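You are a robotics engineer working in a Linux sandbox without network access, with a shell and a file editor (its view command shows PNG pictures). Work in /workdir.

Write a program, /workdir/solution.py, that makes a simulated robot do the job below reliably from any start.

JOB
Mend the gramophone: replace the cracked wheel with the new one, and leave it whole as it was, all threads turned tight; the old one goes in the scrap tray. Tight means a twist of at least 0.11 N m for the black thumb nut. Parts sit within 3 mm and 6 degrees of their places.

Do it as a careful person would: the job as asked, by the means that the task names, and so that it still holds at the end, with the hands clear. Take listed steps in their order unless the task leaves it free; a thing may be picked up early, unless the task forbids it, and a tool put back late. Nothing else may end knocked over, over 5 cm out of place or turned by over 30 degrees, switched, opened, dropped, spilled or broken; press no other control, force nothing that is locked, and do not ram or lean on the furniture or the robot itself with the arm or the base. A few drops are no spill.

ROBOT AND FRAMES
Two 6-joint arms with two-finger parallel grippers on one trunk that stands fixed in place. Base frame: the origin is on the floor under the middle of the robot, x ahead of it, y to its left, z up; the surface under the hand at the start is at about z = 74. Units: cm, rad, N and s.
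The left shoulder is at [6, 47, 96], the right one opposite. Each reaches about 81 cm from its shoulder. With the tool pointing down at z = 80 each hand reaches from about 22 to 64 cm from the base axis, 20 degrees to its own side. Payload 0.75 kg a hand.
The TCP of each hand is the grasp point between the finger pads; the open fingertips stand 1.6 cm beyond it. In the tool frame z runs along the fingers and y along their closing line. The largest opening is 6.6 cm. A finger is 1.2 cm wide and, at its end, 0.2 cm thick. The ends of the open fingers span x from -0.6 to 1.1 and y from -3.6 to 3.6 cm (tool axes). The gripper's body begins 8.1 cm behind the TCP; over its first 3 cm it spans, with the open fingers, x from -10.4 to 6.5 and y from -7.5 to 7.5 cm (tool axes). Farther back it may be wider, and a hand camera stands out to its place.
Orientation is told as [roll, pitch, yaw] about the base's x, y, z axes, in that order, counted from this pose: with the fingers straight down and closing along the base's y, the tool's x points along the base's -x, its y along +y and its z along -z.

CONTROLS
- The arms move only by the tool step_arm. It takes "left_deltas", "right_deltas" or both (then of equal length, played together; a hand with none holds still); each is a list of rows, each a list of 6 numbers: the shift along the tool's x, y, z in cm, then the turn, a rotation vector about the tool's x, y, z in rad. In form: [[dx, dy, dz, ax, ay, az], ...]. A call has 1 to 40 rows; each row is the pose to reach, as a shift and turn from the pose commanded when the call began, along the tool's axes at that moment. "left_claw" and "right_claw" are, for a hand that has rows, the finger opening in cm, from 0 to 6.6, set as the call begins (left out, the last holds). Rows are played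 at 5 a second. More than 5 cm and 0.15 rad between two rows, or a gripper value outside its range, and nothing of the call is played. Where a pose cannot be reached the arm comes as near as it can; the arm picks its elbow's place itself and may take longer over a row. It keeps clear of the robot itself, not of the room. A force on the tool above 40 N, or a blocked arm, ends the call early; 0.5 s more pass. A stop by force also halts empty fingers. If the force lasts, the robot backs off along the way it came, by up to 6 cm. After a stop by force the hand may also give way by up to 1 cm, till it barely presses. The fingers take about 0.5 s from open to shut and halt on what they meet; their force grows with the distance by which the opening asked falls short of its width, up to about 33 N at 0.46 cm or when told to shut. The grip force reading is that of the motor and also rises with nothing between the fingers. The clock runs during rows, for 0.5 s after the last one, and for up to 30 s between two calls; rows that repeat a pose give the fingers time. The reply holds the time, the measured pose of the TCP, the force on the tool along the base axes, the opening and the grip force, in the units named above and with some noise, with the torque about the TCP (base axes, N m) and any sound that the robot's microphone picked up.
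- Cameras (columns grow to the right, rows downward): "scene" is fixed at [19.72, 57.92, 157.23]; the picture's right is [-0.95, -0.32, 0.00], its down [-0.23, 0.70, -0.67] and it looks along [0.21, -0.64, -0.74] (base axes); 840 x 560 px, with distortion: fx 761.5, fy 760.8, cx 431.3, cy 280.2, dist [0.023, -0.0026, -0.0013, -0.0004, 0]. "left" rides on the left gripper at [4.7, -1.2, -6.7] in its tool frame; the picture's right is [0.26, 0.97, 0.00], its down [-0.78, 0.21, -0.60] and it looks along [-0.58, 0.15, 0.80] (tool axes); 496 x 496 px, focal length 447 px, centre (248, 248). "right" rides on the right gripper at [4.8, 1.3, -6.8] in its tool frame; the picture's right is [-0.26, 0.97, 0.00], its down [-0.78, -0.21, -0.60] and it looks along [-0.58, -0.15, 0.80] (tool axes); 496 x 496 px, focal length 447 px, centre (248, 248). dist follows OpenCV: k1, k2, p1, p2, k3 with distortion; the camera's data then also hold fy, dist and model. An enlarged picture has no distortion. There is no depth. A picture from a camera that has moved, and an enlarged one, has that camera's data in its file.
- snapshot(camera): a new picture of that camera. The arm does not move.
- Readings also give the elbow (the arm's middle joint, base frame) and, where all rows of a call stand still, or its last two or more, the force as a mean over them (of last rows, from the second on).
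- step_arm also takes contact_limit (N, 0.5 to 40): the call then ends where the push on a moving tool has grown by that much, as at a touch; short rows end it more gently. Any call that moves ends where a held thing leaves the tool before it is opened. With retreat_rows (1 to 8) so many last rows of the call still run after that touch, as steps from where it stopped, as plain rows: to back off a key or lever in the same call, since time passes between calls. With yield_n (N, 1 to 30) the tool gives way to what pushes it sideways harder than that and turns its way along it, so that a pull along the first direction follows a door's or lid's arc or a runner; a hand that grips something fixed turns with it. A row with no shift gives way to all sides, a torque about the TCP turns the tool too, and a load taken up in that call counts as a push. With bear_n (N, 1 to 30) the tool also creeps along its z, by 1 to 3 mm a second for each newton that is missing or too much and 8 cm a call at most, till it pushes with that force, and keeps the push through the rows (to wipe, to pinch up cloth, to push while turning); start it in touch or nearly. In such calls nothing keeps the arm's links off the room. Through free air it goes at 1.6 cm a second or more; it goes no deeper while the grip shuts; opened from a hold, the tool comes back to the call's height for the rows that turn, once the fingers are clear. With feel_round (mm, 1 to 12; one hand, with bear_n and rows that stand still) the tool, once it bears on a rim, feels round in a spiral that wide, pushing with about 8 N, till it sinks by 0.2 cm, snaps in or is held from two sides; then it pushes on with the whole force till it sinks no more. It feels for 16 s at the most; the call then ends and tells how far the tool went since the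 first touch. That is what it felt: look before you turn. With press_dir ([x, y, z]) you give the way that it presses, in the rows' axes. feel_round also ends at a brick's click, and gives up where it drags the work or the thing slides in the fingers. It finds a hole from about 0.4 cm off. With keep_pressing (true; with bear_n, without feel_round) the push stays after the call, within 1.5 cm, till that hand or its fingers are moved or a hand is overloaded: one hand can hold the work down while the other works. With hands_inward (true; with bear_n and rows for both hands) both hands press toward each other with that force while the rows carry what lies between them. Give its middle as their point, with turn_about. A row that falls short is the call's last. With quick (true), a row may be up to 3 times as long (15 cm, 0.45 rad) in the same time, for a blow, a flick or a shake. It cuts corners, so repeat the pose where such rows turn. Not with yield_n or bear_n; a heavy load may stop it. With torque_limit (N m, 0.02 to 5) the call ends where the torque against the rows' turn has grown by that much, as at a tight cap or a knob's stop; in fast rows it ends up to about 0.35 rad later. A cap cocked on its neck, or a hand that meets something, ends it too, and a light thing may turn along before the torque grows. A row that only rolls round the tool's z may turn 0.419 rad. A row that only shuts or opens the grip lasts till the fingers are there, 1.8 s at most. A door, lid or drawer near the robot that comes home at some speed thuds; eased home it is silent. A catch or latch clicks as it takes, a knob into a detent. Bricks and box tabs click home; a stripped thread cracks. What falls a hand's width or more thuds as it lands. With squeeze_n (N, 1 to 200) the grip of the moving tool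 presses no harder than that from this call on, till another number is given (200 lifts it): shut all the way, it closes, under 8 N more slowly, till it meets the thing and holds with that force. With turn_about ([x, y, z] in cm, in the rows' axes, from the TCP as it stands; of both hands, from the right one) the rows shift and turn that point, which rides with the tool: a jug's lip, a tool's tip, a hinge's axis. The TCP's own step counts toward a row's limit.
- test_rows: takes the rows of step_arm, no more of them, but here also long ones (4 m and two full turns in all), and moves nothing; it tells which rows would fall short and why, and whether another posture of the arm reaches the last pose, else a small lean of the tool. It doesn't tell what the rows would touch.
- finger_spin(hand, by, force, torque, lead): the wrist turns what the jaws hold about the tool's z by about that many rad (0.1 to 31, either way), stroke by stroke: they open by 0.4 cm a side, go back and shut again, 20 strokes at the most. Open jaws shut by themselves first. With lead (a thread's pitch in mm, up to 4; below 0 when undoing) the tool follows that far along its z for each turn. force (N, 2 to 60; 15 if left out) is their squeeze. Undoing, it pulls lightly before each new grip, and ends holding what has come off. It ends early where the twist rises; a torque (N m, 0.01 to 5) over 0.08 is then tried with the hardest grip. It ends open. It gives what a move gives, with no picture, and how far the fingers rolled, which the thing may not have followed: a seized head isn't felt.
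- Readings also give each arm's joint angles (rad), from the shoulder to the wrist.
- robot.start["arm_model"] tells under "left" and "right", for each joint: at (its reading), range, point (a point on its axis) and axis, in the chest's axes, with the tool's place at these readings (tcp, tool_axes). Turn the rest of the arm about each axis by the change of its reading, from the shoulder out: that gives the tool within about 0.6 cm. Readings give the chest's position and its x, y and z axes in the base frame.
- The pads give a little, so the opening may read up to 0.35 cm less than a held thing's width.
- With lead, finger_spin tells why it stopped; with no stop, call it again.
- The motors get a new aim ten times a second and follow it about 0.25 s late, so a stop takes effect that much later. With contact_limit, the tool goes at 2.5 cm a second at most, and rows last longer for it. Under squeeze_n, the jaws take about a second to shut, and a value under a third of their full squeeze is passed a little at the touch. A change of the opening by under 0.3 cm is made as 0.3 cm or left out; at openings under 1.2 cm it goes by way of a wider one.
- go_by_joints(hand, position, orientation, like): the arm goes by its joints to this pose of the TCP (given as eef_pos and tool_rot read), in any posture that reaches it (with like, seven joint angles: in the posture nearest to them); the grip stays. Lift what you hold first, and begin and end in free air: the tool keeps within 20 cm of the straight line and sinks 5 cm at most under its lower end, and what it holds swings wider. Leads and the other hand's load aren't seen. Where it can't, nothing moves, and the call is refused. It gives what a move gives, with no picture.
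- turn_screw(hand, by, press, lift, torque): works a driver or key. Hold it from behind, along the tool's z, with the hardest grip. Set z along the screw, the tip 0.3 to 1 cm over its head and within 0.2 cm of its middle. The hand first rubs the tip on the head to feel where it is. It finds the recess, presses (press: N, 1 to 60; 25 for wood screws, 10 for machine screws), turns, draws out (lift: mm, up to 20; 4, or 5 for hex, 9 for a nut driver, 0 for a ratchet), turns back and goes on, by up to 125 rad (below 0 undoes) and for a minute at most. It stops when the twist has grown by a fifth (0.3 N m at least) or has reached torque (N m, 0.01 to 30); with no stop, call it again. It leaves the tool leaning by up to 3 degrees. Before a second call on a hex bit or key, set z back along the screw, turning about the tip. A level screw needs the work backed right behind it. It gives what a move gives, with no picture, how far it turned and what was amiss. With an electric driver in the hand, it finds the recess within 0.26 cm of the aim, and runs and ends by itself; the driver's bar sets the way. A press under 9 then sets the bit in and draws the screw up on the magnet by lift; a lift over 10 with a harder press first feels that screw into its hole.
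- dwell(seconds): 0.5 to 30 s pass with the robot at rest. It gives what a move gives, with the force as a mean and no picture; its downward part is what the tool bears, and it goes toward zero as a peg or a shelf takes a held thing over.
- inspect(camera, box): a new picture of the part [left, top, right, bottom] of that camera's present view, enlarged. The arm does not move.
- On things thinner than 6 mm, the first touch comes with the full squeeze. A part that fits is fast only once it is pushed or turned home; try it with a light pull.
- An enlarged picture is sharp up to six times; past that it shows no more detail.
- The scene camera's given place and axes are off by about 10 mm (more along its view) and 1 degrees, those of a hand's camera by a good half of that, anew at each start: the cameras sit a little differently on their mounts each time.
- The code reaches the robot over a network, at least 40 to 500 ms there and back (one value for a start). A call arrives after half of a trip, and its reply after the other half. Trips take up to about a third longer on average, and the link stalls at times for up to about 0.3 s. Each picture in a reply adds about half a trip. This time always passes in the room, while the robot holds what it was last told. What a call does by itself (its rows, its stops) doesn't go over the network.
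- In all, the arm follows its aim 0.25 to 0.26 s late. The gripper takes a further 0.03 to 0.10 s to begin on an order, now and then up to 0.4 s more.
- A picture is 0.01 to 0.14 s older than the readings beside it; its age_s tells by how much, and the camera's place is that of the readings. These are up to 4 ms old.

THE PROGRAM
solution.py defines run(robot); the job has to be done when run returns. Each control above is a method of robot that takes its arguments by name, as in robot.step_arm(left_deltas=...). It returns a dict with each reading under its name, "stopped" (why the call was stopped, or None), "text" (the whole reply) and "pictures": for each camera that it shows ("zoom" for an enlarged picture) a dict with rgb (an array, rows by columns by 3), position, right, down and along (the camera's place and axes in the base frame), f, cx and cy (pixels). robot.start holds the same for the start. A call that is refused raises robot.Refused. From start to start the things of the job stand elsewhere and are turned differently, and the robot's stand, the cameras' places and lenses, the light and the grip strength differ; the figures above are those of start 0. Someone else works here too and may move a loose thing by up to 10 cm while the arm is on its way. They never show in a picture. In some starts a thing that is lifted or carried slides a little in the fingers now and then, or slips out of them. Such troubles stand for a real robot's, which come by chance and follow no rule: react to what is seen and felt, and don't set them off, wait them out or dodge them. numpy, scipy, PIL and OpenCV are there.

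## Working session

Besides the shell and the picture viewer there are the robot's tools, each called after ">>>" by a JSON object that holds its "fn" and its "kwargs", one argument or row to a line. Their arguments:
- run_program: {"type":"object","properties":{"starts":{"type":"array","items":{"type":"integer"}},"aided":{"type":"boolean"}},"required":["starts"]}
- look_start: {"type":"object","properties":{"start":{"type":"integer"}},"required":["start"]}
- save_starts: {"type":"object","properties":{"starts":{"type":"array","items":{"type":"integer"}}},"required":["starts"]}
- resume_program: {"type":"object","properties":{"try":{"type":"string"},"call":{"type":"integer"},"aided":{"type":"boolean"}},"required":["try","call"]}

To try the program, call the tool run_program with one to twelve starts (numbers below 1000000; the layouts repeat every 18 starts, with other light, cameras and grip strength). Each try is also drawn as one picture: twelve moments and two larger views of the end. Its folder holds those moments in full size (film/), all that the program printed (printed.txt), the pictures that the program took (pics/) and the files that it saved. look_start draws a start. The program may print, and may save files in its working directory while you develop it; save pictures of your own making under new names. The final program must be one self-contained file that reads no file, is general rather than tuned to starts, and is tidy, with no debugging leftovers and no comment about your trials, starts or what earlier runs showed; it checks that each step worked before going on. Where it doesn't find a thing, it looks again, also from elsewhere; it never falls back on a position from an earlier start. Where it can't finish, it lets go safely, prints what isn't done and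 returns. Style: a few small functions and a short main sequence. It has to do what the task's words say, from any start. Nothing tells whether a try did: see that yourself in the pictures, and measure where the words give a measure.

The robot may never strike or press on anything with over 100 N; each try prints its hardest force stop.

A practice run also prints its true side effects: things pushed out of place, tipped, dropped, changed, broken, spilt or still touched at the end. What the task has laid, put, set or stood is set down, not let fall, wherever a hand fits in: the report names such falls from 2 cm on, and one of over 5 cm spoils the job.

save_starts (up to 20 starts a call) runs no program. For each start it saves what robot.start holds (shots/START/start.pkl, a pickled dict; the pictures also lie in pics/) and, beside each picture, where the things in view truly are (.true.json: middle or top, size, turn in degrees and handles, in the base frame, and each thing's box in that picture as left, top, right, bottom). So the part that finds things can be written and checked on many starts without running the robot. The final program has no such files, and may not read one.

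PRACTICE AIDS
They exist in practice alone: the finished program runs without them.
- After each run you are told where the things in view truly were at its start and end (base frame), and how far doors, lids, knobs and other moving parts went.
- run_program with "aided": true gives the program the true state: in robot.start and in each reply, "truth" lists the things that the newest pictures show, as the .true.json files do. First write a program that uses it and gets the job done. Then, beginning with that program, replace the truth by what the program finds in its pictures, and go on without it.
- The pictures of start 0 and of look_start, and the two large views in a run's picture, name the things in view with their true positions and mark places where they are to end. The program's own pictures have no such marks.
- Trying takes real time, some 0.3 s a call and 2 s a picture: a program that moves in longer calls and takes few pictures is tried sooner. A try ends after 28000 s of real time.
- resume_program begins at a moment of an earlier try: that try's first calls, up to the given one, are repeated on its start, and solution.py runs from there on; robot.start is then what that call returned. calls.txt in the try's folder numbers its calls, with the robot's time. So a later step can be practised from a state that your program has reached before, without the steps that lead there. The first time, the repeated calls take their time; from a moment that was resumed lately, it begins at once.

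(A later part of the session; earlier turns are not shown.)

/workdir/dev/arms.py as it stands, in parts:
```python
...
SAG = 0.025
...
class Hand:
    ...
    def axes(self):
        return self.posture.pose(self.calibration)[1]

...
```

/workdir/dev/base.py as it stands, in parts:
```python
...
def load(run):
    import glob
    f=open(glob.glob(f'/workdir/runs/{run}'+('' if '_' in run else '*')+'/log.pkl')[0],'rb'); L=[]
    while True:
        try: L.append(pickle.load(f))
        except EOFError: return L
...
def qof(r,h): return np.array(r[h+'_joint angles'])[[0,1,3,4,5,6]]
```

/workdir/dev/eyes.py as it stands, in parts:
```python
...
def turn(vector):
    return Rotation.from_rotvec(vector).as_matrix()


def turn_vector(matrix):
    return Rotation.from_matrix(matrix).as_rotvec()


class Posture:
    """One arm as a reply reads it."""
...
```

View /workdir/pics/m.png

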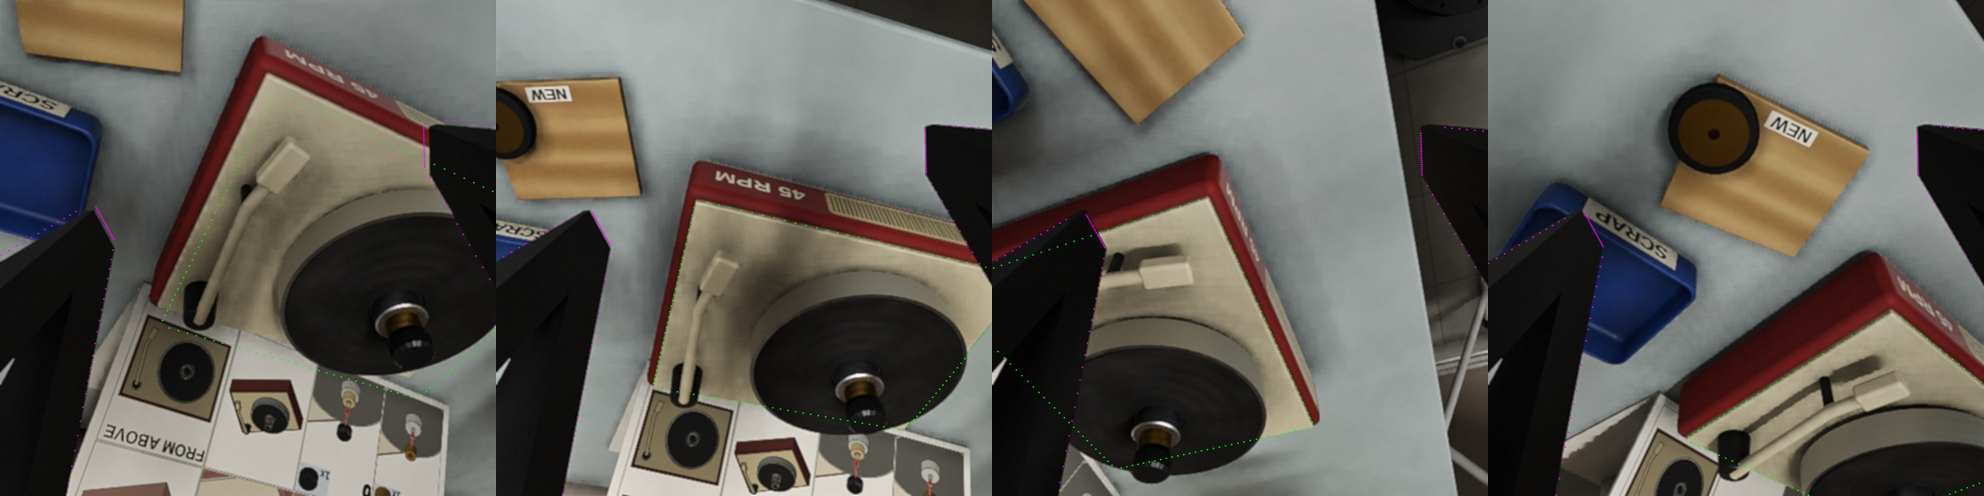

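```bash
cd /workdir/dev; cat > d3.py <<'E'
from job import *
import base
np.set_printoptions(precision=1,suppress=True,linewidth=190)
L=base.load('025_start7'); last=L[0][2]; h='left'
for i,(n,k,o) in enumerate(L):
    if n=='step_arm':
        if h+'_deltas' in k and (336<i<370 or 258<i<280):
            P=Posture(last,h); Q=Posture(o,h); rows=np.array(k[h+'_deltas']); C=turn(-SAG*P.jacobian[3:,1])@P.axes
            tw=lambda r: np.linalg.solve(P.jacobian,np.r_[C@r[:3],P.axes@r[3:]])
            tau=Q.jacobian.T@np.r_[o[h+'_force'],np.array(o[h+'_ft_torque'])*100]/100
            dq=base.qof(o,h)-base.qof(last,h); dq=np.linalg.solve(P.jacobian,np.r_[Q.tcp-P.tcp,turn_vector(Q.axes@P.axes.T)])
            print(i,len(rows),'cmd',tw(rows[-1])[:5]*1e3,'kick',(tw(rows[-2])-tw(rows[-1]))[:3]*1e3,'got',dq[:5]*1e3,'tau',np.array2string(tau[:5],precision=2),o['t'])
        last=o
E
python d3.py
```

```text
259 3 cmd [-10.2  -1.8   1.1   0.8   3.1] kick [-5.  -4.9  0.6] got [-16.8  -0.6   3.3   0.1  -2.7] tau [-0.04 -0.43 -0.85 -0.05 -0.65] 410.0
260 3 cmd [ 6.6 -1.5 -1.5  1.6  4.4] kick [ 5.  -4.2 -0.7] got [11.2  0.9  4.7 -0.2  5.9] tau [0.18 0.5  0.65 0.06 0.36] 411.2
261 3 cmd [-4.5 -3.1 -5.3  0.9 -0.7] kick [-5.  -8.4 -2.7] got [-9.2 -1.  -3.6  0.5 -4.6] tau [ 0.47  0.25 -0.25  0.18 -0.36] 412.4
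262 4 cmd [  4.7  34.8   5.3   1.8 -40.6] kick [ 5.  11.   2.7] got [  5.6  30.9  -0.8   5.8 -36.3] tau [0.65 0.85 1.24 0.15 0.79] 413.8
263 3 cmd [-0.9  2.8  8.2 -4.8 -5.1] kick [-2.2  7.7  4. ] got [-0.1  3.5 -0.4 -6.2 -2.4] tau [-0.09 -0.6  -0.84 -0.05 -0.53] 415.0
264 3 cmd [-0.8 -0.9  9.   1.3 -3.1] kick [-2.  -2.4  4. ] got [-0.2 -2.5  8.8  0.5 -0.6] tau [ 0.29 -0.46 -0.42  0.12 -0.23] 416.2
265 3 cmd [ 0. -0.  0. -0.  0.] kick [0. 0. 0.] got [ 0. -0.  0. -0.  0.] tau [-0.25 -0.69 -0.72 -0.05 -0.34] 417.6
267 8 cmd [   0.  -276.2    7.8   -5.2  267.8] kick [ -0.  -11.    3.9] got [  -2.5 -225.8  -53.1   -3.2  295.6] tau [-0.36 -0.12 -1.96 -0.13 -2.45] 419.9
268 10 cmd [ 327.6 -745.8 1398.3   26.1 -688.9] kick [  5. -11.   4.] got [ 333.7 -768.7 1437.9   15.1 -721.2] tau [-0.03  0.25 -1.94 -0.05 -1.87] 422.4
269 5 cmd [  -7.1   34.9  140.2    3.3 -143.4] kick [-5. 11.  4.] got [ -12.6   19.8  139.7    3.6 -139.3] tau [-0.26 -0.34 -1.16 -0.05 -0.79] 424.0
270 4 cmd [  5.6  27.3  18.8  -0.5 -36. ] kick [ 5. 11.  4.] got [  7.7  26.1  23.5  -0.8 -33.3] tau [-0.14  0.36  1.02 -0.07  0.65] 425.4
271 3 cmd [-2.1 -0.9 -1.7 -1.2 -3. ] kick [-5.  -2.4 -0.9] got [-3.5 -0.6  2.1 -1.2 -1.6] tau [0.27 0.79 0.89 0.06 0.43] 426.6
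272 3 cmd [ 1.5 -0.3 -3.8  0.2 -1.8] kick [ 3.7 -0.7 -1.9] got [ -0.3  -0.3   1.2   1.2 -11.7] tau [-0.15  0.03 -0.72 -0.02 -0.6 ] 427.8
273 3 cmd [ 1.7  0.1 -4.8 -1.   9.6] kick [ 4.3  0.3 -2.4] got [  0.8   0.9 -10.    1.8  18. ] tau [0.17 1.3  1.24 0.08 0.44] 429.0
275 38 cmd [  0.9   9.7  13.5  -2.2 -27.2] kick [ 2.3 11.2  4.3] got [ -0.9  11.7  16.7   4.  -33.5] tau [-0.    0.02 -0.37  0.09 -0.35] 437.3
277 5 cmd [ -0.   14.8  10.1   0.6 -24.8] kick [ 0. 11.  4.] got [  2.8   2.8  18.7  -6.5 -28.7] tau [ 0.17  0.75  1.36 -0.04  0.76] 439.0
279 3 cmd [ 0. -0. -0.  0.  0.] kick [0. 0. 0.] got [ 0.5 -0.2 -1.5 -1.3  4.1] tau [-0.22  1.4   2.3  -0.12  1.26] 440.5
337 3 cmd [ 0. -0. -0.  0.  0.] kick [0. 0. 0.] got [-1.1  0.9  1.1  2.3 -1.6] tau [ 0.01 -2.64 -2.48  0.06 -0.75] 510.5
339 7 cmd [   0.  -259.3  -43.2  -10.9  301.7] kick [  0. -11.  -4.] got [  -2.  -222.1  -81.8   -7.5  323.3] tau [ 0.08  1.27 -1.11  0.16 -1.6 ] 512.6
340 10 cmd [-425.9   67.1 -148.1  -28.8   95.7] kick [-5. 11. -4.] got [-431.8   41.4 -130.2  -23.8   92.6] tau [ 0.21  1.16  0.86 -0.01  0.51] 515.3
341 4 cmd [   6.8 -204.5  516.3    9.6 -325. ] kick [  5. -11.   4.] got [  10.8 -260.   673.3   12.4 -414. ] tau [-0.36  0.16 -1.47 -0.11 -2.29] 516.7
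342 3 cmd [ -3.9 -52.2  98.2  -2.6 -58.1] kick [ -5. -11.   4.] got [ -6.3 -41.6  81.1  -2.4 -48.9] tau [-0.38  0.75 -1.48 -0.08 -2.55] 517.9
343 3 cmd [ 2.5 -9.7 15.5  0.5 -9.1] kick [  5. -11.   4.] got [ 2.  -3.3  2.3  0.3  4.3] tau [-0.42  1.07 -1.57 -0.07 -2.92] 519.1
345 38 cmd [  0.5 -11.6  50.   -0.2 -44.6] kick [  1.3 -11.3   5.3] got [  1.9 -32.7  74.2   5.8 -54.2] tau [0.07 2.17 1.61 0.03 0.6 ] 527.5
347 3 cmd [  0.    2.7 -38.8   0.2  36.1] kick [ 0.   7.4 -4. ] got [  2.9  -3.  -38.4  -2.5  39.9] tau [0.12 2.23 2.15 0.01 1.33] 528.8
348 4 cmd [ -4.2  24.5 -12.9  -3.9  -3.1] kick [-5. 11. -4.] got [ -5.7  26.9 -23.3  -5.3   0.7] tau [0.29 3.29 2.77 0.02 1.45] 530.2
349 3 cmd [ 1.5 -4.  13.6  1.8 -6. ] kick [  3.8 -10.9   4. ] got [  0.8   0.9  19.4   0.3 -17.4] tau [ 0.17  0.6  -1.26  0.05 -2.12] 531.4
350 3 cmd [ 0.7 -7.  -1.7  1.6  9.3] kick [  1.7 -11.   -0.8] got [ 1.2 -5.6 -2.8 -0.4 10.7] tau [ 0.37  0.59 -0.95  0.11 -1.74] 532.6
352 37 cmd [ -0.5  -5.8  36.2   1.5 -31.8] kick [ -1.3 -11.4   5.9] got [  0.2 -13.1  32.4   7.2 -30.4] tau [-0.18  0.95 -0.09 -0.03 -0.77] 540.7
354 3 cmd [ -0.    4.3 -43.    0.2  38.5] kick [-0. 11. -4.] got [  2.2   3.2 -34.5  -3.3  40.1] tau [ 0.03  3.05  2.55 -0.02  1.31] 542.0
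355 3 cmd [ -3.    7.9   3.9  -2.5 -10.9] kick [-5. 11.  2.] got [ -8.3   6.8  23.5  -4.6 -27.3] tau [-0.37 -0.22 -1.83 -0.1  -2.29] 543.3
356 3 cmd [  5.3  -3.  -11.3   2.7  11.7] kick [ 5.  -8.3 -4. ] got [11.3 -4.8 -7.5  3.5 14.4] tau [-0.07  1.68  0.34 -0.05 -0.74] 544.5
357 3 cmd [-6.   2.4 -5.4 -1.5 -1.1] kick [-5.   6.7 -2.7] got [-8.3  3.9 -9.8 -0.1  2.3] tau [0.27 2.81 2.05 0.02 0.78] 545.7
359 38 cmd [  2.3  -6.3  40.6  -1.3 -35.2] kick [  5.1 -11.5   6.6] got [  4.9 -13.2  43.7   2.2 -39.5] tau [0.26 2.74 1.96 0.1  0.68] 554.0
361 3 cmd [  0.    2.7 -32.2   0.2  29.4] kick [ 0.   7.5 -4. ] got [  0.8   1.  -34.4   0.1  33.4] tau [0.27 3.3  2.72 0.02 1.34] 555.4
362 3 cmd [-3.3  8.5 -0.4 -3.7  0.2] kick [-5.  11.  -0.2] got [ -5.4  11.4 -23.2  -7.5  12.3] tau [-0.2   2.3   2.2  -0.1   1.42] 556.7
363 3 cmd [  2.   -3.9  25.    3.9 -13.6] kick [  5.  -10.7   4. ] got [  1.4   3.4  22.3   1.2 -11.4] tau [0.21 2.67 2.49 0.02 1.5 ] 557.9
364 3 cmd [ 0.6 -9.6  6.6  3.  -3.8] kick [  1.4 -11.    3.3] got [ -1.8  -0.5   5.9   5.  -13. ] tau [-0.59  0.2  -1.35 -0.19 -1.97] 559.1
365 3 cmd [ 2.4 -9.7  1.9 -2.   8.5] kick [  5. -11.   1.] got [ 4.3 -5.5 -4.6  1.7 11.2] tau [-0.08  0.41 -1.32 -0.01 -2.07] 560.2
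366 3 cmd [-1.9 -3.4  4.6 -4.  -1.5] kick [-4.8 -9.2  2.3] got [-3.   0.4 -5.1 -5.6  5.9] tau [ 0.12  0.74 -0.81  0.13 -1.64] 561.5
368 38 cmd [  1.1  -9.3  47.4   1.6 -39.7] kick [  2.7 -11.7   7.2] got [  3.1 -40.4  98.9   3.8 -66.5] tau [-0.41  0.32 -1.14 -0.11 -1.67] 569.9
```

```bash
cd /workdir; cat > dev/d4.py <<'E'
import json,glob,numpy as np
np.set_printoptions(precision=1,suppress=True,linewidth=190)
for s in range(18):
    T={}
    for f in glob.glob(f'shots/{s}/**/*.true.json',recursive=True):
        d=json.load(open(f)); d=d if isinstance(d,list) else d.get('things',d)
        for t in d: T[t['name']]=t
    if not T: continue
    if s==0: print({k:(v.get('size'),[x for x in v if x not in('name','centre','size','box')]) for k,v in T.items()})
    g=lambda n:[t for k,t in T.items() if n in k and 'centre' in t and 'goal' not in k]
    S=np.array(g('platter')[0]['centre'][:2]); o=[s,S]
    for n in ('scrap tray','new wheel','spares'):
        if g(n):
            t=g(n)[0]; c=np.array(t['centre'][:2]); o+=[n[:5],c-S,t.get('yaw',t.get('turn_deg')),round(np.hypot(*(c-[6,-47])),1)]
            if n=='scrap tray': o+=[round(np.hypot(*(c-[13.8,-47])),1)]
    print(*o)
E
python dev/d4.py
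```

```text
{'new wheel': ([5.1, 5.0, 1.0], ['yaw', 'tilt', 'foot_top_z']), 'gramophone platter': ([16.9, 16.9, 4.0], ['yaw', 'tilt', 'foot_top_z']), 'brass spacer': ([2.4, 2.3, 1.2], ['yaw', 'tilt', 'foot_top_z']), 'black thumb nut': ([2.8, 2.8, 1.6], ['yaw', 'tilt', 'foot_top_z']), 'scrap tray inside': ([11.0, 10.0], ['top', 'yaw']), 'red portable gramophone': ([27.0, 22.0, 12.8], ['yaw', 'tilt', 'foot_top_z']), 'spares board': ([10.0, 9.0, 0.9], ['yaw', 'tilt', 'foot_top_z']), 'scrap tray': ([12.0, 11.0, 3.0], ['yaw', 'tilt', 'foot_top_z'])}
0 [43.5 15.5] scrap [  6.6 -26.9] -95.0 56.7 50.8 new w [-11.6 -21.8] -52.0 48.2 spare [ -9.6 -28.2] -105.0 44.2
1 [43.5 10.5] scrap [  6.5 -26.2] -70.0 54.0 47.9 new w [ -9.7 -26.3] -28.0 41.8 spare [-12.7 -30.3] -98.0 36.8
2 [48.5 15.5] scrap [  6.2 -30.5] -89.0 58.3 51.9 new w [ -4.5 -28.5] -162.0 51.0 spare [ -8.9 -26.4] -105.0 49.3
4 [43.5 15.5] scrap [  4.1 -32.7] -108.0 51.2 45.1 new w [-13.4 -24.6] -179.0 44.9 spare [ -9.  -27.5] -90.0 45.1
5 [43.5 10.5] scrap [  3.5 -29.1] -84.0 49.9 43.7 new w [-10.8 -31.5] 50.0 37.3 spare [ -9.2 -25.3] -84.0 42.9
6 [43.5 15.5] scrap [  4.9 -30.3] -100.0 53.2 47.3 new w [ -6.7 -23.7] 161.0 49.5 spare [ -9.4 -27.6] -108.0 44.8
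7 [53.5 15.5] scrap [  4.5 -28.9] -88.0 61.9 55.5 new w [-10.1 -29.9] -108.0 49.6 spare [ -9.4 -25.6] -73.0 53.0
8 [48.5 15.5] scrap [  7.5 -30.9] -119.0 59.1 52.7 new w [ -5.7 -32.7] -48.0 47.4 spare [ -8.6 -28. ] -91.0 48.4
9 [43.5 10.5] scrap [  5.7 -27.3] -100.0 52.7 46.5 new w [-12.3 -32.9] 111.0 35.2 spare [ -8.6 -32.8] -79.0 38.0
10 [48.5 10.5] scrap [  4.9 -32.2] -94.0 53.7 47.0 new w [ -8.8 -33.5] 73.0 41.4 spare [ -9.  -28.9] -116.0 44.0
11 [43.5 15.5] scrap [  6.1 -31.9] -85.0 53.3 47.1 new w [ -6.1 -30.6] -98.0 44.8 spare [-10.8 -28.2] -85.0 43.5
12 [43.5 10.5] scrap [  4.9 -28.9] -100.0 51.1 44.9 new w [ -9.3 -21.7] -18.0 45.6 spare [-10.  -27.5] -89.0 40.7
13 [43.5 20.5] scrap [  7.2 -25.3] -81.0 61.5 56.1 new w [-10.2 -28.8] -21.0 47.4 spare [ -6.3 -30.8] -85.0 48.2
14 [48.5 10.5] scrap [  5.1 -24.7] -80.0 57.8 51.6 new w [-13.3 -28.5] 151.0 41.2 spare [ -9.3 -25.8] -89.0 45.9
15 [43.5 10.5] scrap [  7.1 -29.5] -100.0 52.7 46.2 new w [-13.  -25.2] 98.0 40.5 spare [-10.9 -26.2] -100.0 41.1
16 [48.5 10.5] scrap [  5.4 -26.3] -98.0 57.2 50.8 new w [ -8.7 -21.7] 129.0 49.2 spare [-10.7 -27.1] -97.0 44.0
17 [48.5 20.5] scrap [  6.5 -33.4] -121.0 59.7 53.5 new w [-13.1 -32.5] 173.0 45.7 spare [-12.4 -27.6] -82.0 50.0
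```

```bash
cd /workdir/dev; cat > d5.py <<'E'
from job import *
import base,glob
np.set_printoptions(precision=1,suppress=True,linewidth=190)
for run in sorted(glob.glob('../runs/024*'))+['../runs/025_start12']:
    L=base.load(run.split('/')[-1]); o=[run[8:]]
    for h in('left','right'):
        F=[];T=[]
        for i,(n,k,r) in enumerate(L[:70 if '024' in run else 40]):
            if n=='step_arm' and h+'_deltas' in k:
                P=Posture(r,h); F.append(r[h+'_force'][2]); T.append(P.jacobian.T@np.r_[r[h+'_force'],np.array(r[h+'_ft_torque'])*100]/100)
        o+=[h,len(F),np.percentile(F,[0,10,50,90,100]),np.array2string(np.std(T,0),precision=2)]
    print(*o)
E
python d5.py
```

```text
024_start0 left 29 [-3.  -2.5 -0.9  1.4  2.2] [0.23 0.48 1.05 0.14 0.58 0.06] right 18 [-2.4 -1.7 -0.2  1.5  2.1] [0.29 0.43 1.2  0.13 0.85 0.05]
024_start13 left 29 [-4.9 -2.4 -0.4  1.9  2.2] [0.2  0.49 1.29 0.12 0.69 0.05] right 18 [-3.3 -2.2 -0.1  2.2  2.4] [0.23 0.63 1.46 0.11 1.01 0.07]
024_start16 left 29 [-3.3 -2.4 -1.1  1.3  2. ] [0.23 0.62 1.27 0.1  0.92 0.05] right 18 [-1.9 -1.7 -0.5  1.5  1.8] [0.25 0.35 1.42 0.13 0.93 0.05]
024_start17 left 29 [-3.1 -1.8 -0.1  1.3  1.8] [0.22 0.43 1.03 0.12 0.62 0.06] right 18 [-4.  -2.4 -0.5  1.7  2.1] [0.34 0.63 1.51 0.15 1.2  0.06]
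024_start2 left 29 [-2.8 -2.3 -0.4  2.1  2.5] [0.24 0.62 1.25 0.1  0.74 0.05] right 18 [-3.6 -2.7  0.1  1.6  2.2] [0.25 0.58 1.55 0.1  1.08 0.06]
024_start5 left 29 [-2.8 -2.4 -0.1  1.9  2.2] [0.21 0.56 1.26 0.11 0.79 0.05] right 18 [-2.8 -1.8 -0.9  0.8  2.1] [0.24 0.34 1.08 0.11 0.65 0.05]
024_start7 left 29 [-2.5 -1.9 -0.2  1.4  2.2] [0.22 0.57 1.15 0.09 0.89 0.05] right 18 [-2.  -1.6 -0.2  1.7  2.2] [0.23 0.52 1.3  0.1  1.02 0.06]
024_start9 left 29 [-3.2 -1.6 -0.3  1.2  2.4] [0.27 0.45 1.05 0.14 0.68 0.05] right 18 [-2.5 -1.4  0.   1.4  1.7] [0.27 0.35 1.11 0.15 0.7  0.04]
025_start12 left 15 [-2.5 -1.7  0.5  2.4  2.9] [0.19 0.58 1.21 0.09 0.67 0.05] right 9 [-2.6 -1.6  0.1  1.4  1.6] [0.12 0.38 0.91 0.09 0.42 0.05]
```

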